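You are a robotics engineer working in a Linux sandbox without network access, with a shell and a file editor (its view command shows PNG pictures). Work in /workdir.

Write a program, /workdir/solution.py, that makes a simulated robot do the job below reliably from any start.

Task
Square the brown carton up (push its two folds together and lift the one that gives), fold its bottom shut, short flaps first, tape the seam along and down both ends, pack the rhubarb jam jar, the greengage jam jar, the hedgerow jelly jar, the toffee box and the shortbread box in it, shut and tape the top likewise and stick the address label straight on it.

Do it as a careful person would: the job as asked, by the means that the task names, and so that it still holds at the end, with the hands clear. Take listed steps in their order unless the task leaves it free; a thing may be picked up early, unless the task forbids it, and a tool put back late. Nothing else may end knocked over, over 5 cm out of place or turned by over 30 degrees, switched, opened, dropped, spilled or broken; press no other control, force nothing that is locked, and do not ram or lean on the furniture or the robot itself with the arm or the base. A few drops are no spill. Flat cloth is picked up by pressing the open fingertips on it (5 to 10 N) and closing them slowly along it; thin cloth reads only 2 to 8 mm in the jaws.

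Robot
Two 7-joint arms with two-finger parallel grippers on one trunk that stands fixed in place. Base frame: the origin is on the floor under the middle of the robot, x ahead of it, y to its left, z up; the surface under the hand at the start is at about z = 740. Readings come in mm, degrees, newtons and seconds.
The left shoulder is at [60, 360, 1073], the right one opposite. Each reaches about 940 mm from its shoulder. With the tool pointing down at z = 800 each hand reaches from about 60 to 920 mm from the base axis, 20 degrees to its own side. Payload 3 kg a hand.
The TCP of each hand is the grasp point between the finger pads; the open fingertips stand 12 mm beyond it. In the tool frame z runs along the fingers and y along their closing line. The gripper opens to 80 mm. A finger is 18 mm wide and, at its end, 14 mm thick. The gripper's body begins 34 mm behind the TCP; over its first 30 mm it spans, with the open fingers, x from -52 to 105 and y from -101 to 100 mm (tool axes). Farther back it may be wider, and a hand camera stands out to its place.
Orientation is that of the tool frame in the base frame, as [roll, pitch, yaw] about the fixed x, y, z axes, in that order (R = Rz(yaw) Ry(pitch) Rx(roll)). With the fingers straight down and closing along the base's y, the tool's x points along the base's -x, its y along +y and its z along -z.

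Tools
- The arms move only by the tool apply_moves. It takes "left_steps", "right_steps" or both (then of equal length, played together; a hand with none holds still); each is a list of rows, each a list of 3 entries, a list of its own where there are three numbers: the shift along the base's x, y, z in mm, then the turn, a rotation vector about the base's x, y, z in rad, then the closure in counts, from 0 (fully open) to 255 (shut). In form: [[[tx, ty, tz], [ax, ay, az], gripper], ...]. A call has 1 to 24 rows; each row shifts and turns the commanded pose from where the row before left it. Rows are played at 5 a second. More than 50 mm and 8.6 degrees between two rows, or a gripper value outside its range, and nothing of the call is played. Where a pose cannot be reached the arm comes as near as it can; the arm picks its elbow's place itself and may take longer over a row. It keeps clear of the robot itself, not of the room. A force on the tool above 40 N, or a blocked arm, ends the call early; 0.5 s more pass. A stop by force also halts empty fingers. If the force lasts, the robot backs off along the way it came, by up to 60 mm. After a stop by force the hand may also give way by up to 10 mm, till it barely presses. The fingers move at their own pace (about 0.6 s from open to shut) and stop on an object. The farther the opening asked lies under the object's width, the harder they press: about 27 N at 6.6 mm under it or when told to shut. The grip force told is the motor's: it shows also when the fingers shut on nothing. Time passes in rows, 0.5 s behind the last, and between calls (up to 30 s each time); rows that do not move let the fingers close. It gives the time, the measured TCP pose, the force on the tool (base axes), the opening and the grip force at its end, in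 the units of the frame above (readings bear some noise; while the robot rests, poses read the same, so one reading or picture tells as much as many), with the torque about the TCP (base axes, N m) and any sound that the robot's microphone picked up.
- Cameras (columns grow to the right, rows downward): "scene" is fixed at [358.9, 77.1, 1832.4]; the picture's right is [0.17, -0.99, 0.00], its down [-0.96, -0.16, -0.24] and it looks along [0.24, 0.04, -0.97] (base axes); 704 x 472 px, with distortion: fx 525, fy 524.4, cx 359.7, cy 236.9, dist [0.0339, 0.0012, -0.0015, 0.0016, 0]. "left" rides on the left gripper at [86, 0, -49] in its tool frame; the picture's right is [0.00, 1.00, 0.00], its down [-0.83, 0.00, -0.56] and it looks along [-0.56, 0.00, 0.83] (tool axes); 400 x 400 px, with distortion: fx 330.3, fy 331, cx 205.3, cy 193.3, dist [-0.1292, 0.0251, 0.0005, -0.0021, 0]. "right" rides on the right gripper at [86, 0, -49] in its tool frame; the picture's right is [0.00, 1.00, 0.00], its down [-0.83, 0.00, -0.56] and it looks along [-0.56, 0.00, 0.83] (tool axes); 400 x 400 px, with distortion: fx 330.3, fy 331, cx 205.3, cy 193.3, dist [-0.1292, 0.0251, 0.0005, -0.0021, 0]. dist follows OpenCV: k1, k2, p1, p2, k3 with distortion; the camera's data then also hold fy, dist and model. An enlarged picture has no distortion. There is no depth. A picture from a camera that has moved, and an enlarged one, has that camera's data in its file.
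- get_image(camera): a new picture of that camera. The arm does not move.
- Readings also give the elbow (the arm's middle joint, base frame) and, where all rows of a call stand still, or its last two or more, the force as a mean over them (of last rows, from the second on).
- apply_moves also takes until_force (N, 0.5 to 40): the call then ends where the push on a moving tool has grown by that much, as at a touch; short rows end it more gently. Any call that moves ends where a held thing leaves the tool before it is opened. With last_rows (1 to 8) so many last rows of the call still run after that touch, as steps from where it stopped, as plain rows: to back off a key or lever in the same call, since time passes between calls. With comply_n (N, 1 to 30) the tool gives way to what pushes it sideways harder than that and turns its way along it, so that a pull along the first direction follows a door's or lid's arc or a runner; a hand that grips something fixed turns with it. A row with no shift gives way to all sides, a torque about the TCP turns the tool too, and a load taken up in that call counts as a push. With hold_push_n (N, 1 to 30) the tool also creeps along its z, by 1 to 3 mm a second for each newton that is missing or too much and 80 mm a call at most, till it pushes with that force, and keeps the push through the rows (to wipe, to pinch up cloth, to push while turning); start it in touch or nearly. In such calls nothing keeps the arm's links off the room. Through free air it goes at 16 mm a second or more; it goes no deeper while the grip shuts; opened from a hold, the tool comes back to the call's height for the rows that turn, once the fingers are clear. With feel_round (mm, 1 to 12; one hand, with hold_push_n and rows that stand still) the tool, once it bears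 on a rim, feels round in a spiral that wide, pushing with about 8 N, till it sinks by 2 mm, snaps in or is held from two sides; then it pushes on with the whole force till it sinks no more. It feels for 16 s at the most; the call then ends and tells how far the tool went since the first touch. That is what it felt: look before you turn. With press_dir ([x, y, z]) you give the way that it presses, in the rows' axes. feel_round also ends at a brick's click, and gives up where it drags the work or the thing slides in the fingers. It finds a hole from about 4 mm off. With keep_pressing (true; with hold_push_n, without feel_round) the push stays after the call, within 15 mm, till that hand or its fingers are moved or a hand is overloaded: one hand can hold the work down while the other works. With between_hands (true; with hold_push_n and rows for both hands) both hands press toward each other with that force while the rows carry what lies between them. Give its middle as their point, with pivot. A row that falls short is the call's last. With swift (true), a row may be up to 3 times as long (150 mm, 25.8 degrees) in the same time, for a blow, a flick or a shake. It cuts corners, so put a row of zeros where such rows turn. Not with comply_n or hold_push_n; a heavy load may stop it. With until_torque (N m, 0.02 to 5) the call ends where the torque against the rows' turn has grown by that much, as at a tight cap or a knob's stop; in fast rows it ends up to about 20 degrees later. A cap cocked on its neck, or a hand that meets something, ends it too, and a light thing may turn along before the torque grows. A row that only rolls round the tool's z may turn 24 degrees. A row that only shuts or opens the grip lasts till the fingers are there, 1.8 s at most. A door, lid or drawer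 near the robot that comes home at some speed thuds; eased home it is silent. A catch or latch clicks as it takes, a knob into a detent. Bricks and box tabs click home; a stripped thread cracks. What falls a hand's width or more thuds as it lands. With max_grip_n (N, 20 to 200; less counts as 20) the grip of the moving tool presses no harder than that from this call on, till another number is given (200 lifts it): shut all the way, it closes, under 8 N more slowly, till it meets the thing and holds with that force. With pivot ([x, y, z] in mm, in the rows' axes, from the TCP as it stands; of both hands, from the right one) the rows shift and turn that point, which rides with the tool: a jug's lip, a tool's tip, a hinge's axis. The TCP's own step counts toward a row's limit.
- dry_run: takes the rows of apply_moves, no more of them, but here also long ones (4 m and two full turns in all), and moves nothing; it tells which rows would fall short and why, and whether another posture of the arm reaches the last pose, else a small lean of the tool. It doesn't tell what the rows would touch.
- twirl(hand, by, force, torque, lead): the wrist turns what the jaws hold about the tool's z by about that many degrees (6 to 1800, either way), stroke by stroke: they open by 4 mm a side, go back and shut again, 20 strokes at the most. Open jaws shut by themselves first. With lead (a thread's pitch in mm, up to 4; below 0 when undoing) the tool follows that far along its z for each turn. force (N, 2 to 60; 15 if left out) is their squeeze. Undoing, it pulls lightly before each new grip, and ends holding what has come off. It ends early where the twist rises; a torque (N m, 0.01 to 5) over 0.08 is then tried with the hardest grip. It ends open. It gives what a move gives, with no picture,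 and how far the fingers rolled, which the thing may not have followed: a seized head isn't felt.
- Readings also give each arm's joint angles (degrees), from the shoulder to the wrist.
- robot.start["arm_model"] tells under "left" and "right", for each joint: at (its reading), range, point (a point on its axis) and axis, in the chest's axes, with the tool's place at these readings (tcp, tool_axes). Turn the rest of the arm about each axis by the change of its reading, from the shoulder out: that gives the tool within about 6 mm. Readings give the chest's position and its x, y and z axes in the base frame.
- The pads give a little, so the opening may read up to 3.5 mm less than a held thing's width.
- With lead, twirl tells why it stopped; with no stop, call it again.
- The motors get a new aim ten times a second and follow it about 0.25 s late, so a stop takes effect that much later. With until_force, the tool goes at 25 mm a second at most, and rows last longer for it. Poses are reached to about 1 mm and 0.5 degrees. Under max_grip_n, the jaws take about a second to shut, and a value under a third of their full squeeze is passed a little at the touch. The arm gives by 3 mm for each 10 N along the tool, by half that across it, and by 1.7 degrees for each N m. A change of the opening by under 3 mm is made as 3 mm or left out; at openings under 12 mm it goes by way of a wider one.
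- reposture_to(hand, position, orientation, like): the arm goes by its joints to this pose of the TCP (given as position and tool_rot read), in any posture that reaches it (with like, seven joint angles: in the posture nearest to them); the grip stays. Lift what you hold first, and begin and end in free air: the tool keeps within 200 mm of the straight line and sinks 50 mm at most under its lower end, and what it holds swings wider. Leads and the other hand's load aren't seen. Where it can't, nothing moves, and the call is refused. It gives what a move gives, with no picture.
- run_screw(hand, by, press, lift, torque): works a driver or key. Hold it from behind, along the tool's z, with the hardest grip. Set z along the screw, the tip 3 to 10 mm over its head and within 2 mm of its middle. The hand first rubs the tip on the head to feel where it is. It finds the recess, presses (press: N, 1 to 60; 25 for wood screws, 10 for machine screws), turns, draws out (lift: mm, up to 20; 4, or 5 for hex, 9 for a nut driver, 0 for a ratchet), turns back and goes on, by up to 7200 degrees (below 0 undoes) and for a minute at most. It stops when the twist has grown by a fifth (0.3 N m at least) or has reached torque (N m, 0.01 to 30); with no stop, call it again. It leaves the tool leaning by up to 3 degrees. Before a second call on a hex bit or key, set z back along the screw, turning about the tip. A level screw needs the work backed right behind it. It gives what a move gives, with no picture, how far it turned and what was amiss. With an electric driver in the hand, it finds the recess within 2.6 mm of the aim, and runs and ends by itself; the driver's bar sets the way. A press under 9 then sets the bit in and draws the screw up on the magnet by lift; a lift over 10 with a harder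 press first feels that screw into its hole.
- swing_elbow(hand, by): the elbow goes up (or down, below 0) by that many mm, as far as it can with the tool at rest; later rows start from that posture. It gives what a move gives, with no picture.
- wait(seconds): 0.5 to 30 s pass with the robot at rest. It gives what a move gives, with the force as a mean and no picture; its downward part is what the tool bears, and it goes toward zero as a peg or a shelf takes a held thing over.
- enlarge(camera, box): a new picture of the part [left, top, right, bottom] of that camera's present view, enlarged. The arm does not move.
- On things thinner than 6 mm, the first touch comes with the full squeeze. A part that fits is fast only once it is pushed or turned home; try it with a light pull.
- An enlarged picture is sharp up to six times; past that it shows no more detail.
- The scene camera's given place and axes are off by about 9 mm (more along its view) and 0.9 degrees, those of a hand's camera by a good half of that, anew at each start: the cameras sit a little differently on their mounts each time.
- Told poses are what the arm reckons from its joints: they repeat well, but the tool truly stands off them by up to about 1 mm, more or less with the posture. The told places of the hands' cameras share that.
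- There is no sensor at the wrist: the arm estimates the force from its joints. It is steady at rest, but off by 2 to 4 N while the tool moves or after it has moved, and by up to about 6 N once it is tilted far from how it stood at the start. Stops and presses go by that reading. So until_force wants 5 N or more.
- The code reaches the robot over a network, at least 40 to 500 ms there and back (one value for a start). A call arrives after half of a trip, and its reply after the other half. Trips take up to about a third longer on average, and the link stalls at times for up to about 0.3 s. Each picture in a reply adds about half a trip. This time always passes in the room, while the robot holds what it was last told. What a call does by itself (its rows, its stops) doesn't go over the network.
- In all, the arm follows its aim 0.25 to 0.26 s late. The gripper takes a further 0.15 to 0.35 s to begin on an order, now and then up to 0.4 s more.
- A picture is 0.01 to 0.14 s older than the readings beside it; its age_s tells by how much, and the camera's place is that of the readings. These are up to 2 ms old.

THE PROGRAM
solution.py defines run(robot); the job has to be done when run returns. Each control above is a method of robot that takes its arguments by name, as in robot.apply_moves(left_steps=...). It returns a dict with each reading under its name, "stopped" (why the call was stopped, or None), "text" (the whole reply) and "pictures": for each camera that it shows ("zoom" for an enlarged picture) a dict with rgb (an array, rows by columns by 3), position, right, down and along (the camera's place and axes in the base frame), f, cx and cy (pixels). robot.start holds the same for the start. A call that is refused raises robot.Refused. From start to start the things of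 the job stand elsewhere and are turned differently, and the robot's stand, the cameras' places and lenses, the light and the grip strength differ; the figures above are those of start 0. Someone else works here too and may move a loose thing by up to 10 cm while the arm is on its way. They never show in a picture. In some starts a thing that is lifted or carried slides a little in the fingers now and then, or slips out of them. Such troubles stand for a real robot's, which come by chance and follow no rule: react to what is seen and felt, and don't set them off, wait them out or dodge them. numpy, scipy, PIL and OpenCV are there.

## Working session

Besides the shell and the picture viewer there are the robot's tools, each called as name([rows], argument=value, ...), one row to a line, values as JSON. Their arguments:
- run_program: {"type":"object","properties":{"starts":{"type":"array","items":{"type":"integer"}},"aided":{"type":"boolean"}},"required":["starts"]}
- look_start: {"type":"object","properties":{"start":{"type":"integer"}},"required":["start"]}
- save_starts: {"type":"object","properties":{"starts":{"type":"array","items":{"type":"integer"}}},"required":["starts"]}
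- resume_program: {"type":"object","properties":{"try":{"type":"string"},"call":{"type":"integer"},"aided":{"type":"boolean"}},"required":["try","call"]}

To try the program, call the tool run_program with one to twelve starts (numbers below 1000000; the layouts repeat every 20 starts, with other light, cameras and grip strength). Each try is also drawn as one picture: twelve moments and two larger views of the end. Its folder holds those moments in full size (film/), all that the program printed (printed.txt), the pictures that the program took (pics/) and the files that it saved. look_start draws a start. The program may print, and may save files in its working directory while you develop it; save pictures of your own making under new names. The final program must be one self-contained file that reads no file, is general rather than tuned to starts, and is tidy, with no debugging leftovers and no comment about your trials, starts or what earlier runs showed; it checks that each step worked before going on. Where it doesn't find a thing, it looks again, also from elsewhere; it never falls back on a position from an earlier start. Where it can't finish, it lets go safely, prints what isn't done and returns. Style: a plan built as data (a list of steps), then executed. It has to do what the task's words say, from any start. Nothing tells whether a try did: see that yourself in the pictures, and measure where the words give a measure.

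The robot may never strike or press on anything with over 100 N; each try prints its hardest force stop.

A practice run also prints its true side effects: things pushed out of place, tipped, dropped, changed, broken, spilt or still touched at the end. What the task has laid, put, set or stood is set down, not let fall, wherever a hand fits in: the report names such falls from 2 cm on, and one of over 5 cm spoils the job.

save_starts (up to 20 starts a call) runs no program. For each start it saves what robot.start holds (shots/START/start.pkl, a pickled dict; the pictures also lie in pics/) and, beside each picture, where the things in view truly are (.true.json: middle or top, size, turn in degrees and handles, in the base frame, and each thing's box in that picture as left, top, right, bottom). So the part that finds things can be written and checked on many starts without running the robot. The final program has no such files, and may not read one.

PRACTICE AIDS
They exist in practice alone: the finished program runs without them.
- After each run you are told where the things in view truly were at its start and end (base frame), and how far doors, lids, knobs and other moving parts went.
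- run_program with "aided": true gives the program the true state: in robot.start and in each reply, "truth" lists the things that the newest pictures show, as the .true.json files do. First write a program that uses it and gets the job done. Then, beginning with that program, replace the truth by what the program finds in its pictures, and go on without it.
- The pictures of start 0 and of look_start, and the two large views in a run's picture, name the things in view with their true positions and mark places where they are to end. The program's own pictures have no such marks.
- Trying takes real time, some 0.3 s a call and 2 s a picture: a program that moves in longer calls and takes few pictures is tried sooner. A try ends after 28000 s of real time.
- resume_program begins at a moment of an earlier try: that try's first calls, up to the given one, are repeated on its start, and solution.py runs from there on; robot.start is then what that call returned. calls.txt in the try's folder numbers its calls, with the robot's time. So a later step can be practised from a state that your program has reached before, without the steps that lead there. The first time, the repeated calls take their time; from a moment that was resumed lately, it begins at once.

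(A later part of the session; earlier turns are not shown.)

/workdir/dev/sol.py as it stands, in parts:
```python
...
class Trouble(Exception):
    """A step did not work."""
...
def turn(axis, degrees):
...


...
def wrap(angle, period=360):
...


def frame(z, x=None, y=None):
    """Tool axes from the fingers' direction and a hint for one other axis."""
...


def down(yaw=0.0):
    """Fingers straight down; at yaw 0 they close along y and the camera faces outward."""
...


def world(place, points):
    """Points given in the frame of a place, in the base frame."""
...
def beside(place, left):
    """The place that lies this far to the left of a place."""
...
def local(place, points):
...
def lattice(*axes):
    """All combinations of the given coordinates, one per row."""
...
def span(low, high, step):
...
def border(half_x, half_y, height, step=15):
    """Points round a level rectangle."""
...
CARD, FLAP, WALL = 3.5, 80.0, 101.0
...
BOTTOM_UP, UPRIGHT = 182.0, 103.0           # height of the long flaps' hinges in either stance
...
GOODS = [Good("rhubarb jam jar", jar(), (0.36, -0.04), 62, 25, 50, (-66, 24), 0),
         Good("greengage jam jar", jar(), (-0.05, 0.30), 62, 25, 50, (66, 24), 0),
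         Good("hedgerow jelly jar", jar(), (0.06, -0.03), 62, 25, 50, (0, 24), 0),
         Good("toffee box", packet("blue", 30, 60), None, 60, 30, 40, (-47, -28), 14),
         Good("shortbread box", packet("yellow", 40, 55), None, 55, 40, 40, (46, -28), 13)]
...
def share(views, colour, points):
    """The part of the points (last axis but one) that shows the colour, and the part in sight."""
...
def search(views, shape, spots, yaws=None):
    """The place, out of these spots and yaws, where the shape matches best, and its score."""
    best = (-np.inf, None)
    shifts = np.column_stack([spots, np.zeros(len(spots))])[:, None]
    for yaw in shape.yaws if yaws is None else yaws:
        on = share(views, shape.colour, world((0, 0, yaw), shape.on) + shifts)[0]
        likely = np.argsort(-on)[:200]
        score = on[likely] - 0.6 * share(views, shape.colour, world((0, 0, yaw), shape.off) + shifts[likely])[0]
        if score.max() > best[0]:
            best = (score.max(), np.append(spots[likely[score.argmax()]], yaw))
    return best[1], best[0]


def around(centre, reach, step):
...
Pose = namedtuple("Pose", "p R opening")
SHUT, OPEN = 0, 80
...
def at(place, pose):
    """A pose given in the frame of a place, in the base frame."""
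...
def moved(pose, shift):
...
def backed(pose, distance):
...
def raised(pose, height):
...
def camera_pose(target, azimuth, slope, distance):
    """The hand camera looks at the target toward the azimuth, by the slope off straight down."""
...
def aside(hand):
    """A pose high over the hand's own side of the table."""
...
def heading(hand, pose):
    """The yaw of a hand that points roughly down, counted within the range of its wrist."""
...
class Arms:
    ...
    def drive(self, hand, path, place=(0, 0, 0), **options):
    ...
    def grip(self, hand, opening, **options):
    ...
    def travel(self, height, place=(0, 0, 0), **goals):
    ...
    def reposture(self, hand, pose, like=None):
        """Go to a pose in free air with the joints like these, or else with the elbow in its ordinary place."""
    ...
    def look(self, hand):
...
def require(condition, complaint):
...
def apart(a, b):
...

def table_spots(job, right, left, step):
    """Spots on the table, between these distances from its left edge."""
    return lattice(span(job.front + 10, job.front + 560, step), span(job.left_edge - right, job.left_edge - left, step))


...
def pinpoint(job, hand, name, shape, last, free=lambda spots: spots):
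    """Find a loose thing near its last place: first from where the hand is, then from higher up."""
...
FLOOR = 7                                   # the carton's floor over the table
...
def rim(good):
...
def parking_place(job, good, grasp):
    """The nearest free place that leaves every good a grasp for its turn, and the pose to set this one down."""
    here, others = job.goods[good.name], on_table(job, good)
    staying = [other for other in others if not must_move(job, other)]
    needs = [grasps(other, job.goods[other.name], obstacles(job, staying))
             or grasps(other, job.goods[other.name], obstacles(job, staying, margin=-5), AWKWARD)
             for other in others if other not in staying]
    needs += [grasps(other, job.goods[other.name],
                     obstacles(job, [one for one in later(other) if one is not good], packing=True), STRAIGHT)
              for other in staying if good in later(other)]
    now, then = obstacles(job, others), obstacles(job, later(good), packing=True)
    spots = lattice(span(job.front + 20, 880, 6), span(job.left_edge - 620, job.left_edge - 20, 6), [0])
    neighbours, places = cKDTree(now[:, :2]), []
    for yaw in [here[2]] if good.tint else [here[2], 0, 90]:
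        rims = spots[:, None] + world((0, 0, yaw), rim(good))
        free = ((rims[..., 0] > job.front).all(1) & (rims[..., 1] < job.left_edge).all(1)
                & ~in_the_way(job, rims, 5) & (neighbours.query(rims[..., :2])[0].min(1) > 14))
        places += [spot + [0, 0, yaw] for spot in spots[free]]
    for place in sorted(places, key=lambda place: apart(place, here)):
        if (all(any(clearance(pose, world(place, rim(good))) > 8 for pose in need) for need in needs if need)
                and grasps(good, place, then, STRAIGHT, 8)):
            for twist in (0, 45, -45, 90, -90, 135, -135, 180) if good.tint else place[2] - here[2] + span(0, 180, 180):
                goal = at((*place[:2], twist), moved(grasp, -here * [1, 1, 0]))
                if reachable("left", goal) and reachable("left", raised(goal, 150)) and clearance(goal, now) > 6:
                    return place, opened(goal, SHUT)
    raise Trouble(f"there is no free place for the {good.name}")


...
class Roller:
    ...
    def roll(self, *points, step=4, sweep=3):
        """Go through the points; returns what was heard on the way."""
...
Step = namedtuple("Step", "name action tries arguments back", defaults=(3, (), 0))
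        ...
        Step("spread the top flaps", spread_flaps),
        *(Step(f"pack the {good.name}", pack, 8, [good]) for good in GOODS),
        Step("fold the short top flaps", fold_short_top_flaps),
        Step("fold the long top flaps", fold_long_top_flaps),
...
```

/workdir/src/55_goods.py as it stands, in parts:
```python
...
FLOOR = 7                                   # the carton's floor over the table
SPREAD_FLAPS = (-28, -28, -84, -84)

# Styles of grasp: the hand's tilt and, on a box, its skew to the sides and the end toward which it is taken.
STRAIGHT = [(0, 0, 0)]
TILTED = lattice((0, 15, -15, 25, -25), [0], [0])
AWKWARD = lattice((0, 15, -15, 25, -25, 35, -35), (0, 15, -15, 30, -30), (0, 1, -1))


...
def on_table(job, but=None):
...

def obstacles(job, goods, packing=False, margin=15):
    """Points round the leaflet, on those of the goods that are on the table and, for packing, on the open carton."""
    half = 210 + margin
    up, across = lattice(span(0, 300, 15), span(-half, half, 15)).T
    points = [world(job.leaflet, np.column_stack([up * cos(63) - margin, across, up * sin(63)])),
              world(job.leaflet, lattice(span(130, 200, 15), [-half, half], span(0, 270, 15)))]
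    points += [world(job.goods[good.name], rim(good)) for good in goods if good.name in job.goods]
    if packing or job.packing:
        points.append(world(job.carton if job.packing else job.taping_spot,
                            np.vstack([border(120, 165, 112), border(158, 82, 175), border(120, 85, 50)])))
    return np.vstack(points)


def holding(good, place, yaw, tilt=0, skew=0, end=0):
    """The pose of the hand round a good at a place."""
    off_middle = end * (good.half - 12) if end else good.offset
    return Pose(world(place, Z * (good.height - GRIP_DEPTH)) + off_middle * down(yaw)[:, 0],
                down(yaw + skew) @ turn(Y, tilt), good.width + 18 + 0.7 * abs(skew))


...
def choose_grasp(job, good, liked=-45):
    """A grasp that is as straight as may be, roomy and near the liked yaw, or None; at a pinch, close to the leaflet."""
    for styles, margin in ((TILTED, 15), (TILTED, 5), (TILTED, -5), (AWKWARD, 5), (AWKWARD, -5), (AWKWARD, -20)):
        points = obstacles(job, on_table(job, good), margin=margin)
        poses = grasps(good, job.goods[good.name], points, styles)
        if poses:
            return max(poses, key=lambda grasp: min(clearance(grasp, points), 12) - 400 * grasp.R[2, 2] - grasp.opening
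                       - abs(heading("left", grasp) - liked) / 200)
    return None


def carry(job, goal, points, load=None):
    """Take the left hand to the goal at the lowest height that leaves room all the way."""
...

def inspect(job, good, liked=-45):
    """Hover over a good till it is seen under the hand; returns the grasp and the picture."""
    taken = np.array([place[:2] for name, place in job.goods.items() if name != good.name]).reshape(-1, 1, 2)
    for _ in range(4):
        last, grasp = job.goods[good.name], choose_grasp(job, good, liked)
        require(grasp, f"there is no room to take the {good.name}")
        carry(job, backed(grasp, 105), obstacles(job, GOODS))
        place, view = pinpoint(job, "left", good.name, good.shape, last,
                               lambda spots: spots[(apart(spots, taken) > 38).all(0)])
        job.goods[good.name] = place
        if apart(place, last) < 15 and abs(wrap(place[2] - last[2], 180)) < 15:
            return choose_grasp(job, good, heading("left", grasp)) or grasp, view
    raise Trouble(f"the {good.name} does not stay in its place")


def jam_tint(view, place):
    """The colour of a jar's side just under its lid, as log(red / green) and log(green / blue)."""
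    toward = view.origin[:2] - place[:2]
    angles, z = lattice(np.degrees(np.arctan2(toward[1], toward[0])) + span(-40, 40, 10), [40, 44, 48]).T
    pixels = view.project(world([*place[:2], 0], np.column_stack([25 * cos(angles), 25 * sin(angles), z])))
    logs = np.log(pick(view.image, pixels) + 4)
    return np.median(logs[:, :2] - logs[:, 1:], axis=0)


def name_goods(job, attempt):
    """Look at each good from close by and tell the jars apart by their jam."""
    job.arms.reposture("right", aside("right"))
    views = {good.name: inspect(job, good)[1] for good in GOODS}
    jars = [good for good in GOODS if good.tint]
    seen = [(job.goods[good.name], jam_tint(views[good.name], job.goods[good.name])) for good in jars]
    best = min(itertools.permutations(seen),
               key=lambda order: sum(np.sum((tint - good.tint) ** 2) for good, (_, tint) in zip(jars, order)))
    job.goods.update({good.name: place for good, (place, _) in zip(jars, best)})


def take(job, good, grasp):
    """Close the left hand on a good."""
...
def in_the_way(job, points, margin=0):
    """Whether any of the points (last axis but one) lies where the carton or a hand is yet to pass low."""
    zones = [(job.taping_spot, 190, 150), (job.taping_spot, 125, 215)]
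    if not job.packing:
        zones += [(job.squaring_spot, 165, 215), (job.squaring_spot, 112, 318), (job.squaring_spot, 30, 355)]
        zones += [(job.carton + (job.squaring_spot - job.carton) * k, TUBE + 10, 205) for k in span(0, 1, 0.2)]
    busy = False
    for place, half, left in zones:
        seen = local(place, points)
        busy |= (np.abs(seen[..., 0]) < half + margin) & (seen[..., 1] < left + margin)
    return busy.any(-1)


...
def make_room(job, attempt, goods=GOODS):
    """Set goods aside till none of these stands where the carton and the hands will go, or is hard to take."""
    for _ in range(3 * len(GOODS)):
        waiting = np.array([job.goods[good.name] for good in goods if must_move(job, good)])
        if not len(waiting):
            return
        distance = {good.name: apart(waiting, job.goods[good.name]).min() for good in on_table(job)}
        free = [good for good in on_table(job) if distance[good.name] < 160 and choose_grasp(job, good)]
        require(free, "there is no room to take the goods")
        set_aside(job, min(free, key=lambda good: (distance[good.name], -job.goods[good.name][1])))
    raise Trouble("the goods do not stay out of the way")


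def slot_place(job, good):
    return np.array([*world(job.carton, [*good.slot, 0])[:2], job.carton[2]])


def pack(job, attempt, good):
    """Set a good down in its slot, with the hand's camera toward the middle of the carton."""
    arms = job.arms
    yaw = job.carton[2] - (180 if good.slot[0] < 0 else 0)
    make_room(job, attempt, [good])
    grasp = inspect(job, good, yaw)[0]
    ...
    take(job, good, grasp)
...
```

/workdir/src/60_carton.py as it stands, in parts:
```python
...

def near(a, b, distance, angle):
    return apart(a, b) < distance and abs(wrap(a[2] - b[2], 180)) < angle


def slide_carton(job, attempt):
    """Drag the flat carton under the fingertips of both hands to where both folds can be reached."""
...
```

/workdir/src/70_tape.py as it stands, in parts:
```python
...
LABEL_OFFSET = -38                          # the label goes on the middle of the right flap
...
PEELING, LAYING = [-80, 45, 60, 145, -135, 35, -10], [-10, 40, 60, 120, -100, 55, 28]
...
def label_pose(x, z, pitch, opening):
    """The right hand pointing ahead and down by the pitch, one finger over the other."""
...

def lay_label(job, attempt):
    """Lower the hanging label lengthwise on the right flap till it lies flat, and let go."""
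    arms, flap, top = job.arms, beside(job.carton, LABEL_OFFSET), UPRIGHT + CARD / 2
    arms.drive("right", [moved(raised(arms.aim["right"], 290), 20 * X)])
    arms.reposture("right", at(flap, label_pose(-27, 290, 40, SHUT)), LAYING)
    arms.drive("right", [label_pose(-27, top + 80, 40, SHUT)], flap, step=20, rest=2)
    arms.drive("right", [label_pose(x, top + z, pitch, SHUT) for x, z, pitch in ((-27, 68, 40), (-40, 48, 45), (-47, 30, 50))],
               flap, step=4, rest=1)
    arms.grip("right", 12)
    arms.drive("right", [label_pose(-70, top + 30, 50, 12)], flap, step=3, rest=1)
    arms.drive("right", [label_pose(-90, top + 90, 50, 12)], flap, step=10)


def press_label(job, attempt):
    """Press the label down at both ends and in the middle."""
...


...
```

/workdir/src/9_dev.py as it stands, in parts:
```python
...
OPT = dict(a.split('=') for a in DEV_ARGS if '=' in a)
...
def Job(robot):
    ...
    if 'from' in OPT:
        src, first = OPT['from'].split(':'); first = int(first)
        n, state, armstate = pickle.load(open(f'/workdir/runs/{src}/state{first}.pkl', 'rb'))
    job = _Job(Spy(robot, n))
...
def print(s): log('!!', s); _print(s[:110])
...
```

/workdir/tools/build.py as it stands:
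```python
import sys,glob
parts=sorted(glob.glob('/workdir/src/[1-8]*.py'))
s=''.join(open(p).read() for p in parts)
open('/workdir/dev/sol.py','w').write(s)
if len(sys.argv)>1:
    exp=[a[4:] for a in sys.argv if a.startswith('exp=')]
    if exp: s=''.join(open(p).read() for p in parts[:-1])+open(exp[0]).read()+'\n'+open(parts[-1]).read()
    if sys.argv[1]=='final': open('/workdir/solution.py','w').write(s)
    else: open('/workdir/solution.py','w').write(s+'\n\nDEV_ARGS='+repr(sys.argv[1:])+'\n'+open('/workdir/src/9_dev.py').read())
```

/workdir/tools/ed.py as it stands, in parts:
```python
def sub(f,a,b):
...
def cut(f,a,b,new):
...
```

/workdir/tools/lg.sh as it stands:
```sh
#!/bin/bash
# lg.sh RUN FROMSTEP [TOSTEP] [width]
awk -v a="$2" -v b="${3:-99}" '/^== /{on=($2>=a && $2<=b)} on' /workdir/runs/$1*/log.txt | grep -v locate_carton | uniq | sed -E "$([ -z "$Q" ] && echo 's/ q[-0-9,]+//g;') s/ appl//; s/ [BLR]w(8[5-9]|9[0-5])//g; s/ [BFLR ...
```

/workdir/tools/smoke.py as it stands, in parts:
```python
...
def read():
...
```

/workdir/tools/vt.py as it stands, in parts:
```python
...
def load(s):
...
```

```bash
cd /workdir; for d in runs/06[1-9]* runs/07*; do if grep -q "^== 27" $d/log.txt 2>/dev/null; then echo "$(basename $d) $(sed -n '/^== 26/,/^== 28/p' $d/log.txt | grep -E 'peel_label|lay_label|moved addr' | sed -E 's/.*(w[0-9]+g[0-9]+).*(<addr[^>]*>).*/\1\2/; s/.*moved address label (.*) seen.*/[\1]/; s/^[0-9]+ (peel|lay).*//' | tr '\n' ' ' | sed -E 's/ +/ /g; s/addr //g' | cut -c1-300)"; fi; done
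```

```text
061_start0 
061_start4 
069_start42  [685,-520,815 -> 687,-520,824 t0] [545,34,857 -> 541,34,845 t0] 
069_start57  [546,-329,815 -> 547,-329,823 t0] [547,-329,823 -> 561,-329,831 t1] [548,90,857 -> 544,90,845 t0] 
070_start49  [558,-474,815 -> 560,-474,824 t0] [570,63,861 -> 566,63,845 t0] 
070_start53  [519,-527,815 -> 520,-527,823 t0] [504,72,857 -> 500,72,845 t2] 
071_start41  [569,-377,815 -> 571,-377,824 t0] [552,71,857 -> 548,71,845 t0] 
071_start46  [635,-420,815 -> 637,-420,824 t0] [547,69,857 -> 543,69,845 t0] 
071_start47  [581,-423,815 -> 583,-423,824 t0] [537,73,861 -> 533,73,846 t2] 
071_start51  [685,-370,815 -> 687,-370,823 t0] [551,61,857 -> 547,61,845 t0] 
071_start54  [586,-472,815 -> 588,-472,824 t0] [547,72,857 -> 543,72,845 t0] 
075_start43  [685,-470,815 -> 687,-470,824 t0] [687,-470,824 -> 696,-470,834 t13] [696,-470,834 -> 704,-470,924 t59] [704,-470,924 -> 725,-470,985 t58] [725,-470,985 -> 553,66,989 t52] [553,66,989 -> 556,65,885 t48] [556,65,885 -> 547,65,861 t2] [544,65,860 -> 541,65,845 t0] 
075_start52  [591,-477,815 -> 593,-477,824 t0] w0g27<1,-27,48 t7> w0g28<1,6,59 t59> w0g28<1,6,59 t58> w0g28<1,9,59 t51> w0g28<1,3,60 t45> w0g28<1,-29,47 t0> [517,67,857 -> 514,66,845 t0] 
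075_start55  [635,-370,815 -> 637,-370,823 t0] w0g32<1,-27,50 t5> w0g32<1,7,61 t59> w0g32<1,6,62 t58> w0g32<1,3,62 t44> w0g32<1,-29,49 t0> [548,74,857 -> 545,74,845 t0] 
075_start56  [699,-378,815 -> 701,-378,824 t0] w0g26<-0,-28,49 t6> w0g26<-1,6,60 t59> w0g26<-1,5,61 t58> w0g25<-1,8,60 t51> w0g26<-0,-30,48 t0> [544,68,856 -> 540,68,845 t0] 
075_start58  [616,-424,815 -> 617,-424,824 t0] w0g27<2,-25,45 t11> w0g26<2,7,55 t59> w0g27<1,9,55 t62> w0g27<2,9,54 t51> w0g27<2,5,55 t47> w0g27<2,-28,43 t2> [545,65,860 -> 542,65,845 t0] 
075_start65  [536,-475,815 -> 538,-475,824 t0] w0g21<1,-23,39 t20> w0g21<1,7,47 t59> w0g21<0,6,48 t58> w0g20<0,8,47 t51> w0g21<0,7,47 t51> w0g21<1,-27,37 t8> [533,66,861 -> 530,66,845 t0] 
075_start68  [554,-471,815 -> 556,-471,824 t0] [556,-471,824 -> 561,-471,836 t20] [561,-471,836 -> 570,-472,929 t59] [570,-472,929 -> 590,-471,990 t58] [590,-471,990 -> 554,74,994 t51] [554,74,994 -> 555,74,889 t51] [555,74,889 -> 549,74,863 t10] [546,74,862 -> 542,73,846 t2] 
075_start79  [636,-374,815 -> 638,-374,824 t0] w0g32<-2,-23,38 t21> w0g32<-2,7,47 t59> w0g32<-2,7,46 t58> w0g32<-2,8,47 t51> w0g32<-3,8,47 t51> w0g32<-3,-26,36 t9> [503,74,861 -> 499,74,846 t2] 
078_start60  [735,-370,815 -> 737,-370,824 t0] [737,-370,824 -> 742,-370,837 t21] [742,-370,837 -> 751,-370,930 t60] [751,-370,930 -> 772,-371,991 t59] [772,-371,991 -> 579,72,992 t52] [579,72,992 -> 580,72,888 t52] w0g29<1,-26,37 t11> [571,73,862 -> 567,73,845 t0] 
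078_start63  [685,-470,815 -> 687,-470,824 t0] w0g23<-1,-28,50 t3> w0g22<-0,6,61 t60> w0g22<0,6,62 t58> w0g22<-1,-30,48 t0> [544,69,857 -> 540,69,845 t0] 
078_start64  [635,-420,815 -> 637,-420,824 t0] w0g27<-1,-23,39 t20> w0g27<-0,7,47 t59> w0g27<-0,9,47 t61> w0g27<0,9,48 t51> w0g27<-0,9,48 t51> w0g27<0,-26,38 t9> [541,63,861 -> 537,63,845 t0] 
078_start70  [663,-525,815 -> 664,-525,824 t0] [664,-525,824 -> 669,-525,837 t20] [669,-525,837 -> 677,-524,929 t59] [677,-523,929 -> 698,-524,991 t58] [698,-524,991 -> 551,33,993 t51] [551,33,993 -> 551,32,888 t51] [551,32,888 -> 545,32,863 t7] [541,32,861 -> 538,31,845 t0] 
078_start73  [519,-527,815 -> 520,-527,824 t0] w0g21<-2,-28,48 t5> w0g21<-2,8,60 t59> w0g21<-2,6,61 t57> w0g21<-1,9,61 t52> w0g21<-0,2,62 t44> w0g21<-1,-29,48 t2> [510,60,857 -> 507,60,845 t0] 
078_start78  [616,-424,815 -> 617,-424,823 t0] w0g31<0,-25,44 t13> w0g31<1,7,54 t59> w0g32<0,5,54 t58> w0g31<0,8,54 t51> w0g32<0,5,55 t47> w0g32<0,-28,43 t0> [550,71,858 -> 527,71,858 t14] [527,71,858 -> 488,70,888 t51] 
```

```bash
cd /workdir; rm -f view/out.png; python3 tools/rv.py 078_start78 481 487; ls runs/078_start78/film; grep -n "" runs/078_start78/calls.txt | sed -n 483,496p | cut -c1-250
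```

```text
00_0s.png
01_41s.png
02_80s.png
03_119s.png
04_169s.png
05_261s.png
06_456s.png
07_631s.png
08_825s.png
09_973s.png
10_1143s.png
11_1319s.png
483:483 1262.7 s apply_moves
484:484 1264.7 s apply_moves
485:485 1268.1 s apply_moves
486:486 1272.3 s apply_moves
487:487 1272.6 s get_image
488:488 1274.0 s apply_moves
489:489 1277.3 s reposture_to
490:490 1279.7 s apply_moves
491:491 1283.5 s apply_moves
492:492 1284.9 s apply_moves
493:493 1287.5 s apply_moves
494:494 1289.6 s apply_moves
495:495 1292.5 s apply_moves
496:496 1295.4 s apply_moves
```

View /workdir/view/out.png

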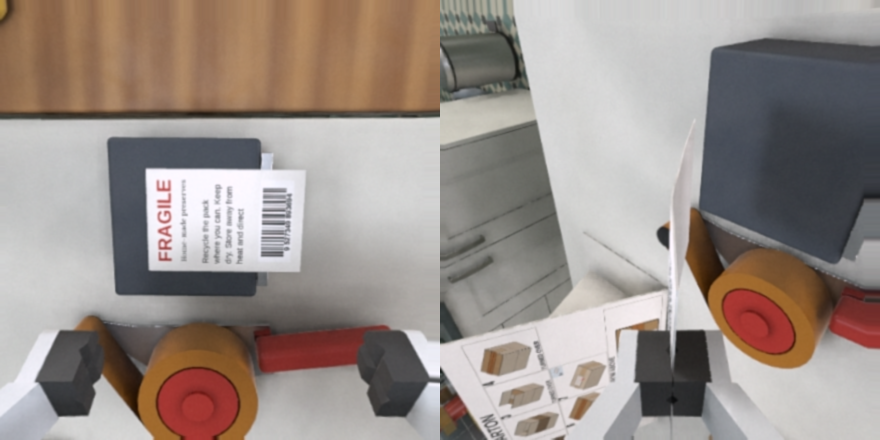

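```bash
cd /workdir; python3 - <<'E'
import pickle,glob
for f in ['runs/078_start78/views/487.pkl','runs/078_start73/views/515.pkl']:
    d=pickle.load(open(f,'rb'))
    for k,v in d[5].items():
        if 'label' in k: print(k,v)
E
grep -n -i "label" runs/078_start78/printed.txt | head; cat shots/0/pics/*.true.json 2>/dev/null | python3 -c "
import sys,re
t=sys.stdin.read()
for m in re.finditer('label',t): print(t[max(0,m.start()-30):m.start()+260].replace('\n',' ')); print()
" | head -20
```

```text
address label {'name': 'address label', 'centre': [635.0, -423.0, 924.0], 'size': [76.0, 114.0, 0.0], 'yaw': -91.0, 'tilt': 59, 'foot_top_z': [877.0, 972.0]}
label feeder {'name': 'label feeder', 'centre': [642.0, -424.0, 777.0], 'size': [120.0, 118.0, 75.0], 'yaw': -91.0, 'tilt': 0, 'foot_top_z': [740.0, 815.0]}
address label {'name': 'address label', 'centre': [507.0, 60.0, 845.0], 'size': [76.0, 114.0, 0.0], 'yaw': -90.0, 'tilt': 0, 'foot_top_z': [844.0, 845.0]}
label feeder {'name': 'label feeder', 'centre': [544.0, -528.0, 777.0], 'size': [120.0, 118.0, 75.0], 'yaw': -91.0, 'tilt': 0, 'foot_top_z': [740.0, 815.0]}
3:press the label down: stopped in row 7 (right hand): the force on the tool passed its limit at 40 N (the readi
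4:press the label down: stopped in row 6 (right hand): the force on the tool passed its limit at 43 N (the readi
5:press the label down: stopped in row 7 (right hand): the force on the tool passed its limit at 42 N (the readi
6:Not done: press the label down; check the label; clear the hands
247, 328]}, {"name": "address label", "centre": [735.0, -370.0, 815.0], "size": [76.0, 114.0, 0.0], "yaw": -90.0, "tilt": 0, "foot_top_z": [814.0, 816.0]}, {"name": "brown carton back wall", "centre": [617.0, -40.0, 751.0], "moves": "turns", "axis": [-0.97, -0.26, 0.0], "pivot": [646.0, -1

0, 795.0]}, {"name": "address label", "centre": [735.0, -370.0, 815.0], "size": [76.0, 114.0, 0.0], "yaw": -90.0, "tilt": 0, "foot_top_z": [814.0, 816.0]}, {"name": "brown carton back wall", "centre": [617.0, -40.0, 751.0], "moves": "turns", "axis": [-0.97, -0.26, 0.0], "pivot": [646.0, -1

253, 147]}, {"name": "address label", "centre": [735.0, -370.0, 815.0], "size": [76.0, 114.0, 0.0], "yaw": -90.0, "tilt": 0, "foot_top_z": [814.0, 816.0], "box": [579, 184, 621, 244]}, {"name": "brown carton back wall", "centre": [617.0, -40.0, 751.0], "moves": "turns", "axis": [-0.97, -0.
```

```bash
cd /workdir; tools/lg.sh 078_start62 14 14 170; python3 - <<'E'
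import pickle
for r in ('078_start62','078_start77'):
    n,s,a=pickle.load(open(f'/workdir/runs/{r}/state14.pkl','rb'))
    print(r,n,{k:(v.round().tolist() if hasattr(v,'round') else v) for k,v in s.items() if k!='goods'},{k[:4]:v.round().tolist() for k,v in s['goods'].items()})
E
tools/lg.sh 078_start77 20 20 170 | head -24; cat tools/parktest.py
```

```text
== 14 turn the carton upright @252 t=588 
253 turn_over:1146 |l 546,235,320 F0,-0,0 w80 |r 540,-92,319 F1,-0,-1 w80 (546,153,871 y180.0 t90) ['stops so far: 1, the hardest at 40 N'] 
254 turn_over:1148 |l 545,184,127 F-1,-1,0 w80 |r 540,-41,126 F-1,2,3 w80 (546,153,871 y180.0 t90) ['stops so far: 1, the hardest at 40 N'] 
255 turn_over:1149 |l 546,169,107 F-0,12,-0 w80 |r 542,-26,105 F-3,-12,4 w80 (547,154,871 y179.0 t90) ['stops so far: 1, the hardest at 40 N'] 
256 turn_over:1150 |l 546,169,121 F1,13,-2 w80 |r 543,-26,119 F-3,-12,0 w80 (547,154,886 y180.0 t90) ['stops so far: 1, the hardest at 40 N'] 
 moved hedgerow jelly jar 505,320,771 -> 487,324,771 t0 seen 256
257 turn_over:1151 |l 520,168,158 F-2,14,-4 w80 |r 518,-24,157 F1,-13,4 w80 (544,154,882 y-2.0 t91) ['stops so far: 1, the hardest at 40 N'] 
258 turn_over:1151 |l 545,168,99 F-2,13,-0 w80 |r 543,-26,99 F-1,-12,1 w80 (542,154,808 y-1.0 t91) ['stops so far: 1, the hardest at 40 N'] 
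259 turn_over:1152 |l 545,168,84 F-2,13,-1 w80 |r 543,-26,84 F2,-12,6 w80 (543,154,794 y-1.0 t91) ['stops so far: 1, the hardest at 40 N'] 
260 turn_over:1153 |l 544,174,105 F-1,-1,-1 w80 |r 540,-32,104 F-0,2,1 w80 (542,153,792 y-1.0 t90) ['stops so far: 1, the hardest at 40 N'] 
261 turn_over:1154 |l 546,209,256 F-2,-2,-1 w80 |r 541,-66,254 F-1,2,2 w80 (542,153,792 y-1.0 t90) ['stops so far: 1, the hardest at 40 N'] 
262 turn_over:1155 |l 544,232,318 F-0,-1,0 w80 |r 540,-90,317 F0,1,1 w80 (542,153,792 y-1.0 t90) ['stops so far: 1, the hardest at 40 N'] 
263 turn_over:1155 |l 545,235,323 F-1,-0,0 w80 |r 540,-92,322 F-1,0,0 w80 (542,153,792 y-1.0 t90) ['stops so far: 1, the hardest at 40 N'] 
 fit card [542.3 70.3 -1. 0. 0. 0. 0. ] -> [541.6 69.7 -0.7 0.1 3.3 -0.6 1.4] [81 82]
 fit card [542.3 78.3 -1. 0. 0. 0. 0. ] -> [541.5 69.7 -0.7 0.1 3.4 -0.6 1.4] [81 81]
 flaps (0, 0, 0, 0) [0. 0. 0. 5.]
 est [541.6 69.7 -0.7]
078_start62 252 {'front': 400.0, 'left_edge': 392.0, 'carton': [542.0, 70.0, -1.0], 'gun': [619.0, -375.0, 5.0], 'label': [685.0, -520.0, -0.0], 'leaflet': [897.0, -79.0, -6.0], 'squaring_spot': [565.0, -34.0, 0.0], 'taping_spot': [540.0, 71.0, 0.0], 'packing': False, 'gun_home': None, 'anchor': None, 'held': None} {'shor': [630.0, 336.0, -75.0], 'toff': [778.0, 96.0, -0.0], 'hedg': [506.0, 320.0, 0.0], 'gree': [795.0, 250.0, 0.0], 'rhub': [439.0, 320.0, -0.0]}
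078_start77 242 {'front': 312.0, 'left_edge': 600.0, 'carton': [525.0, 143.0, -1.0], 'gun': [579.0, -156.0, 5.0], 'label': [546.0, -329.0, -1.0], 'leaflet': [769.0, 9.0, -3.0], 'squaring_spot': [500.0, 184.0, 0.0], 'taping_spot': [524.0, 140.0, 0.0], 'packing': False, 'gun_home': None, 'anchor': None, 'held': None} {'shor': [606.0, 532.0, -0.0], 'toff': [685.0, 482.0, -1.0], 'hedg': [357.0, 496.0, 0.0], 'gree': [357.0, 431.0, -0.0], 'rhub': [435.0, 530.0, 0.0]}
== 20 pack the shortbread box @326 t=781 
327 carry:835 |l 572,459,169 F-0,0,1 w58 (527,223,792 y-3.0 t90) Ft-85 Lt-26 Rt-26 
328 carry:835 |l 590,533,153 F0,1,2 w58 (527,223,792 y-3.0 t90) Ft-85 Lt-26 Rt-26 
 fit yellow [603.1 535. -0.2] -> [607.4 531.9 -0.4] [100]
330 carry:835 |l 592,532,93 F-0,0,1 w58 (527,223,792 y-3.0 t90) Ft-85 Rt-26 
331 take:878 |l 592,533,48 F-1,1,2 w58 (527,223,792 y-3.0 t90) Ft-85 Rt-26 
332 take:879 |l 591,533,48 F0,1,0 w39g26 <shor -15,0,20 t0> (527,223,792 y-3.0 t90) Ft-85 Rt-26 
 moved shortbread box 606,533,768 -> 578,337,767 t0 seen 332
333 carry:835 |l 570,294,246 F-1,2,0 w4 (527,223,792 y-3.0 t90) Ft-85 Lt-26 Rt-26 ['heard: thud'] stopped in row 12 (left hand): the held thing left the tool; the command
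!! pack the shortbread box: stopped in row 12 (left hand): the held thing left the tool
334 free_hand:1688 |l 570,294,330 F-1,1,1 w0g18 (527,223,792 y-3.0 t90) Bt-84 Ft-85 Lt-26 Rt-26 
335 free_hand:1689 repo |l 594,532,300 F1,1,2 w0g18 (527,223,792 y-3.0 t90) Ft-85 Rt-26 
336 free_hand:1694 |l 594,532,300 F1,1,2 w58 (527,223,792 y-3.0 t90) Ft-85 Rt-26 
337 free_hand:1695 |l 594,532,300 F1,1,2 w58 (527,223,792 y-3.0 t90) Ft-85 Rt-26 
 est [525.3 142.4 -2.3]
== 20 pack the shortbread box @337 t=804 AGAIN
!! pack the shortbread box: there is no room to take the goods
 est [525.3 142.4 -2.3]
== 20 pack the shortbread box @337 t=804 AGAIN
!! pack the shortbread box: there is no room to take the goods
 est [525.3 142.4 -2.3]
== 20 pack the shortbread box @337 t=804 AGAIN
!! pack the shortbread box: there is no room to take the goods
 est [525.3 142.4 -2.3]
import sys; sys.path.insert(0,'/workdir/tools')
from vt import *
import sol,os
from multiprocessing import Pool
def base(s):
    f=f'/workdir/data/park{s}.pkl'
    if os.path.exists(f): return pickle.load(open(f,'rb'))
    V,T,err=load(s); S=[V(f'survey_{h}{i}') for i in(0,1) for h in HANDS]; [V(f'cal_right{i}') for i in range(3)]; [V('good_'+g.name[:4]) for g in GOODS]; d={}
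    d['front'],d['left_edge']=table_edges(S); job=type('J',(),d); t=T['brown carton']; d['carton']=np.r_[world([*t['centre'][:2],t['yaw']+90],[0,-80,0])[:2],t['yaw']+90]
    d['gun']=search(S,tape_gun(),table_spots(job,950,550,10))[0]; d['leaflet']=search(S,leaflet(),table_spots(job,750,200,8)+[200,0])[0]
    d['label'],d['sc']=search(S,label_feeder(),table_spots(job,975,800,8)); d['goods']={g.name:np.r_[T[g.name]['centre'][:2],0 if g.tint else T[g.name]['yaw']] for g in GOODS}
    pickle.dump(d,open(f,'wb')); return d
def one(a):
    s,seed=a; job=type('J',(),base(s)); job.packing=False; rng=np.random.default_rng(seed); k=seed>0; t0=time.time()
    job.front+=k*rng.normal()*4; job.left_edge+=k*rng.normal()*4; job.leaflet=job.leaflet+k*rng.normal(size=3)*[8,8,2]; job.gun=job.gun+k*rng.normal(size=3)*5
    job.goods={n:p+k*rng.normal(size=3)*[1.5,1.5,0] for n,p in job.goods.items()}
    src=open('/workdir/dev/sol.py').read(); a=src.index("    y = job.gun[1] + 424"); exec('if 1:\n'+src[a:src.index('\n\n',a)],{**globals(),'job':job}); out=[]
    def aside(job,good):
        g=choose_grasp(job,good); require(g,'no grasp '+good.name); p,goal=parking_place(job,good,g); job.goods[good.name]=p+k*rng.normal(size=3)*[1.5,1.5,0]; out.append(f"{good.name[0]}{'T' if g.R[2,2]>-.99 else ''}{p[0]:.0f},{p[1]:.0f}")
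    sol.set_aside=aside; ok=True
    try:
        make_room(job,0)
        job.packing=True; job.carton=job.taping_spot
        for g in GOODS: make_room(job,0,[g]); del job.goods[g.name]
    except Trouble as x: out.append(str(x).upper()); ok=False
    return ok,len(out),' '.join(map(str,[s,seed,'tab %.0f %.0f'%(job.front,job.left_edge),job.squaring_spot[:2].round(),job.taping_spot[:2].round(),*out,'%.0fs'%(time.time()-t0)]))
with Pool(os.cpu_count()) as p:
    p.map(base,range(20)); R=p.map(one,[(s,k) for s in eval(os.environ.get('L','range(20)')) for k in range(int(sys.argv[1]))])
print(sum(r[0] for r in R),len(R),'moves',np.bincount([r[1] for r in R]))
for r in R:
    if not r[0] or r[1]>5 or 'v' in sys.argv: print(r[2])
```

```bash
cd /workdir; cp -r src src_bak_0050; cat tools/ed.py; python3 - <<'E'
import sys; sys.path.insert(0,'tools')
from ed import *
sub('30','        if score.max() > best[0]:','        if score.max(initial=-np.inf) > best[0]:')
sub('55','''# Styles of grasp: the hand's tilt and, on a box, its skew to the sides and the end toward which it is taken.
STRAIGHT = [(0, 0, 0)]
TILTED = lattice((0, 15, -15, 25, -25), [0], [0])
AWKWARD = lattice((0, 15, -15, 25, -25, 35, -35), (0, 15, -15, 30, -30), (0, 1, -1))
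''','''OPEN_CARTON = np.vstack([border(120, 85, 50), lattice(span(-120, 120, 15), span(-165, 165, 27), [112]),
                         lattice([-158, 158], span(-82, 82, 15), [175])])

# Styles of grasp: the hand's tilt and, on a box, its skew to the sides, the end toward which it is taken and its roll.
STRAIGHT = [(0, 0, 0, 0)]
TILTED = lattice((0, 15, -15, 25, -25), [0], [0], [0])
AWKWARD = lattice((0, 15, -15, 25, -25, 35, -35), (0, 15, -15, 30, -30), (0, 1, -1), [0])
ROLLED = lattice((0, 15, -15, 25, -25), [0], (0, 1, -1), (15, -15, 22, -22, 30, -30))
''')
sub('55','SPREAD_FLAPS = (-28, -28, -84, -84)\n\n','SPREAD_FLAPS = (-28, -28, -84, -84)\n')
sub('55','''        points.append(world(job.carton if job.packing else job.taping_spot,
                            np.vstack([border(120, 165, 112), border(158, 82, 175), border(120, 85, 50)])))
''','''        points.append(world(job.carton if job.packing else job.taping_spot, OPEN_CARTON))
''')
sub('55','def holding(good, place, yaw, tilt=0, skew=0, end=0):','def holding(good, place, yaw, tilt=0, skew=0, end=0, roll=0):')
sub('55','''                down(yaw + skew) @ turn(Y, tilt), good.width + 18 + 0.7 * abs(skew))
''','''                down(yaw + skew) @ turn(Y, tilt) @ turn(X, roll), good.width + 18 + 0.7 * abs(skew + roll))
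''')
sub('55','''    for styles, margin in ((TILTED, 15), (TILTED, 5), (TILTED, -5), (AWKWARD, 5), (AWKWARD, -5), (AWKWARD, -20)):
''','''    for styles, margin in ((TILTED, 15), (TILTED, 5), (TILTED, -5), (AWKWARD, 5), (AWKWARD, -5), (AWKWARD, -20), (ROLLED, 5)):
''')
cut('55','def inspect(job','def jam_tint','''def sight(job, good):
    """Find a good near its last place, but not where another one stands or is packed; returns the picture."""
    taken = np.array([[job.goods.get(other.name, slot_place(job, other))] for other in GOODS if other is not good])
    job.goods[good.name], view = pinpoint(job, "left", good.name, good.shape, job.goods[good.name],
                                          lambda spots: spots[(apart(spots, taken) > 38).all(0)])
    return view


def review_goods(job):
    """Find all goods on the table again, since one may have fallen or been moved."""
    for good in on_table(job):
        sight(job, good)


def inspect(job, good, liked=-45):
    """Hover over a good till it is seen under the hand; returns the grasp and the picture."""
    for _ in range(4):
        last, grasp = job.goods[good.name], choose_grasp(job, good, liked)
        require(grasp, f"there is no room to take the {good.name}")
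        carry(job, backed(grasp, 105), obstacles(job, GOODS))
        view = sight(job, good)
        if near(job.goods[good.name], last, 15, 15):
            return choose_grasp(job, good, heading("left", grasp)) or grasp, view
    raise Trouble(f"the {good.name} does not stay in its place")


''')
sub('55','''    job.arms.reposture("right", aside("right"))
    views = {good''','''    job.arms.reposture("right", aside("right"))
    if attempt:
        review_goods(job)
    views = {good''')
sub('55','''or is hard to take."""
    for _ in range(3 * len(GOODS)):''','''or is hard to take."""
    if attempt:
        review_goods(job)
    for _ in range(3 * len(GOODS)):''')
sub('55','(job.taping_spot, 125, 215)]','(job.taping_spot, 125, 215)]')
sub('55','''        zones += [(job.squaring_spot, 165, 215),''','''        zones += [(job.taping_spot, 80, 245), (job.squaring_spot, 165, 215),''')
cut('55','def slot_place(job','def pack(job','')
sub('55','def obstacles(job','''def slot_place(job, good):
    return np.array([*world(job.carton, [*good.slot, 0])[:2], job.carton[2]])


def obstacles(job''')
sub('60','''def near(a, b, distance, angle):
    return apart(a, b) < distance and abs(wrap(a[2] - b[2], 180)) < angle


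''','')
sub('50','def table_spots(','''def near(a, b, distance, angle):
    return apart(a, b) < distance and abs(wrap(a[2] - b[2], 180)) < angle


def table_spots(''')
E
grep -n "def pack" -A28 src/55_goods.py; sed -n 1,12p src/60_carton.py
```

```text
def sub(f,a,b):
    import glob
    f=glob.glob('/workdir/src/%s*.py'%f)[0]
    s=open(f).read(); assert s.count(a)==1,(f,s.count(a),a); open(f,'w').write(s.replace(a,b,1))
def cut(f,a,b,new):
    import glob
    f=glob.glob('/workdir/src/%s*.py'%f)[0]; s=open(f).read(); i=s.index(a); j=s.index(b,i) if b else len(s); open(f,'w').write(s[:i]+new+s[j:])
230:def pack(job, attempt, good):
231-    """Set a good down in its slot, with the hand's camera toward the middle of the carton."""
232-    arms = job.arms
233-    yaw = job.carton[2] - (180 if good.slot[0] < 0 else 0)
234-    make_room(job, attempt, [good])
235-    grasp = inspect(job, good, yaw)[0]
236-    require(handy(job, good), f"the {good.name} stands where it is hard to take")
237-    take(job, good, grasp)
238-    goal = opened(holding(good, slot_place(job, good), yaw), SHUT)
239-    bring(job, good, raised(goal, 200))
240-    with contextlib.suppress(Slipped):
241-        arms.drive("left", [raised(goal, 135)], step=20)
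242-        arms.drive("left", [raised(goal, 72)], until_force=15)
243-    del job.goods[good.name]
244-    job.held = None
245-    arms.grip("left", good.width + 5)
246-    arms.drive("left", [raised(arms.aim["left"], 245)], step=20)
247-    arms.grip("left", OPEN)
248-    view = arms.look("left")
249-    shape = good.shape._replace(on=good.shape.on + FLOOR * Z, off=good.shape.off + FLOOR * Z)
250-    require(search([view], shape, around(slot_place(job, good), 15, 3), [job.carton[2]])[1] > 0.3,
251-            f"the {good.name} is not in its slot")
252-
253-
# ------------------------------------------------------------------ shaping and turning the carton

CREASE_TIME = 30                            # how long a fold is held so that it takes a set
FOLD_FORCE = 32                             # how hard the flat carton's folds are pushed together
ARM_STIFFNESS = 2.4                         # sideways, in N per mm


def slide_carton(job, attempt):
    """Drag the flat carton under the fingertips of both hands to where both folds can be reached."""
    arms = job.arms

    def pad(side, press):
```

```bash
cd /workdir; python3 - <<'E'
import sys; sys.path.insert(0,'tools')
from ed import *
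cut('55','''    view = arms.look("left")
    shape = good.shape._replace''',None,'''

def check_packed(job, attempt, good):
    """The good's top has to show in its slot."""
    slot = slot_place(job, good)
    if attempt:
        job.arms.travel(245, left=camera_pose(world(slot, 60 * Z), -60 * attempt, 10, 300))
    shape = good.shape._replace(on=good.shape.on + FLOOR * Z, off=good.shape.off + FLOOR * Z)
    require(search([job.arms.look("left")], shape, around(slot, 15 + 6 * attempt, 3), [slot[2]])[1] > 0.3,
            f"the {good.name} is not in its slot")


''')
sub('80','''        *(Step(f"pack the {good.name}", pack, 8, [good]) for good in GOODS),
''','''        *(step for good in GOODS for step in (Step(f"pack the {good.name}", pack, 8, [good]),
                                              Step(f"check the {good.name}", check_packed, 3, [good]))),
''')
sub('55','''    neighbours, places = cKDTree(now[:, :2]), []
''','''    neighbours, places = cKDTree(now[:, :2]), []
    unrolled = Pose(grasp.p - here * [1, 1, 0], frame(grasp.R[2, 0] * grasp.R[:, 0] - Z, x=grasp.R[:, 0]), grasp.opening)
''')
sub('55','goal = at((*place[:2], twist), moved(grasp, -here * [1, 1, 0]))','goal = at((*place[:2], twist), unrolled)')
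cut('70','def lay_label','def press_label','''def lay_label(job, attempt):
    """Lower the hanging label lengthwise on the right flap and let go.

    If it has clung to a finger before, the left hand holds its far end down meanwhile.
    """
    arms, flap, top = job.arms, beside(job.carton, LABEL_OFFSET), UPRIGHT + CARD / 2
    opening, holding_down = arms.aim["right"].opening, Pose(np.array([42, 0, top + 10]), turn(Y, 20) @ down(), 8)
    if not attempt:
        arms.drive("right", [moved(raised(arms.aim["right"], 290), 20 * X)])
        arms.reposture("right", at(flap, label_pose(-27, 290, 40, opening)), LAYING)
    arms.drive("right", [raised(local_pose, 0)], flap)
''')
E
grep -n "def lay_label" -A12 src/70_tape.py | head -5
```

```text
278:def lay_label(job, attempt):
279-    """Lower the hanging label lengthwise on the right flap and let go.
280-
281-    If it has clung to a finger before, the left hand holds its far end down meanwhile.
282-    """
```

```bash
cd /workdir; python3 - <<'E'
import sys; sys.path.insert(0,'tools')
from ed import *
cut('70','def lay_label','def press_label','''def lay_label(job, attempt):
    """Lower the hanging label lengthwise on the right flap and let go; if it has clung, the left hand holds it down."""
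    arms, flap, top = job.arms, beside(job.carton, LABEL_OFFSET), UPRIGHT + CARD / 2
    far_end = Pose(np.array([42, 0, top + 11]), turn(Y, 30) @ down(-180), 8)

    def guide(*points, **options):
        arms.drive("right", [label_pose(x, top + z, pitch, arms.aim["right"].opening) for x, z, pitch in points],
                   flap, **options)

    if apart(arms.aim["right"].p, flap) > 150:
        arms.drive("right", [moved(raised(arms.aim["right"], 290), 20 * X)])
        arms.reposture("right", at(flap, label_pose(-27, 290, 40, SHUT)), LAYING)
    guide((-27, 115, 40), (-27, 80, 40), step=20, rest=2)
    guide((-27, 68, 40), (-40, 48, 45), (-47, 30, 50), step=4, rest=1)
    if attempt:
        arms.travel(300, flap, left=backed(far_end, 150))
        arms.drive("left", [backed(far_end, 20)], flap, step=20)
        arms.drive("left", [far_end], flap, step=4, rest=2)
    arms.grip("right", 12)
    guide((-70, 30, 50), step=3, rest=1)
    guide((-90, 90, 50), step=10)
    if attempt:
        arms.travel(300, left=aside("left"))
    covered = world(flap, lattice(span(-15, 45, 15), span(-24, 24, 12), [top]))
    require(share([arms.look("right")], "brown", covered)[0] < 0.4, "the label clings to a finger")


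''')
sub('9_','''        src, first = OPT['from'].split(':'); first = int(first)
        n, state, armstate = pickle.load(open(f'/workdir/runs/{src}/state{first}.pkl', 'rb'))''','''        src, first = OPT['from'].split(':'); first = int(first)
        n, state, armstate = pickle.load(open(f'/workdir/runs/{src}/state{first}.pkl', 'rb')); first = int(OPT.get('at', first))''')
E
cat tools/smoke.py | head -40; python3 tools/build.py; cat > /tmp/fall.py <<'E'
import sys; sys.path.insert(0,'/workdir/tools')
from vt import *
import sol
n,s,a=pickle.load(open('/workdir/runs/078_start77/state20.pkl','rb'))
job=type('J',(),s); job.packing=True
for good in (GOODS[0],GOODS[3],GOODS[4]):
  print(good.name)
  for lat in (183,190,200,215,235,260):
    o=''
    for yaw in ([0] if good.tint else (0,15,30,45,60,90,-30,-60)):
      for x in (-70,0,70):
        p=np.r_[world(job.carton,[x,lat,0])[:2],job.carton[2]+yaw]
        if local(job.carton,world(p,rim(good)))[:,1].min()<160: o+='.'; continue
        job.goods={good.name:p}; g=choose_grasp(job,good)
        o+='X' if g is None else 'r' if abs(g.R[2,1])>.1 else 's' if g.R[2,2]<-.99 else 't'
      o+=' '
    print(' ',lat,o)
E
time python3 /tmp/fall.py; python3 tools/parktest.py 4
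```

```text
import sys,os,runpy,pickle; sys.path.insert(0,'/workdir/tools'); os.makedirs('/tmp/smoke',exist_ok=True); os.chdir('/tmp/smoke')
import mock
m=mock.Mock(); m.start['clock']=0; rd=m.read
def read():
    r=rd(); r.update(clock=0,**{h+k:v for h in('left','right') for k,v in(('_joint angles',[0]),('_grasp_force',0))}); return r
m.read=read
def gi(camera): print('smoke ok'); os._exit(0)
m.get_image=gi
runpy.run_path('/workdir/solution.py')['run'](m)
rhubarb jam jar
  183 ... 
  190 ttt 
  200 ttt 
  215 ttt 
  235 sss 
  260 sss 
toffee box
  183 XXX ... ... ... ... ... ... ... 
  190 XXX XXt ... ... ... ... ... ... 
  200 XXX XXt rrt ttt ttt ttt trr ttt 
  215 rrt rrt tts sst tts sss stt stt 
  235 trt ttt sss ttt sss sss sss sss 
  260 ttt sss tss sss sss sss sst sss 
shortbread box
  183 XXX ... ... ... ... ... ... ... 
  190 XXX XXt ... ... ... ... ... ... 
  200 XXt XXt ttt ... ... ..t ttt ... 
  215 rrt rrt tts sst tts sss stt stt 
  235 trt tts sst ttt sss sss tss sss 
  260 ttt sss tst sss sss sss tst sss 
79 80 moves [ 0  0  0 21 38 21]
13 2 tab 257 390 [500.   4.] [500. 109.] g360,352 h659,304 s695,364 r767,322 THERE IS NO FREE PLACE FOR THE TOFFEE BOX 3s
real	0m12.869s
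user	0m12.810s
sys	0m0.104s
```

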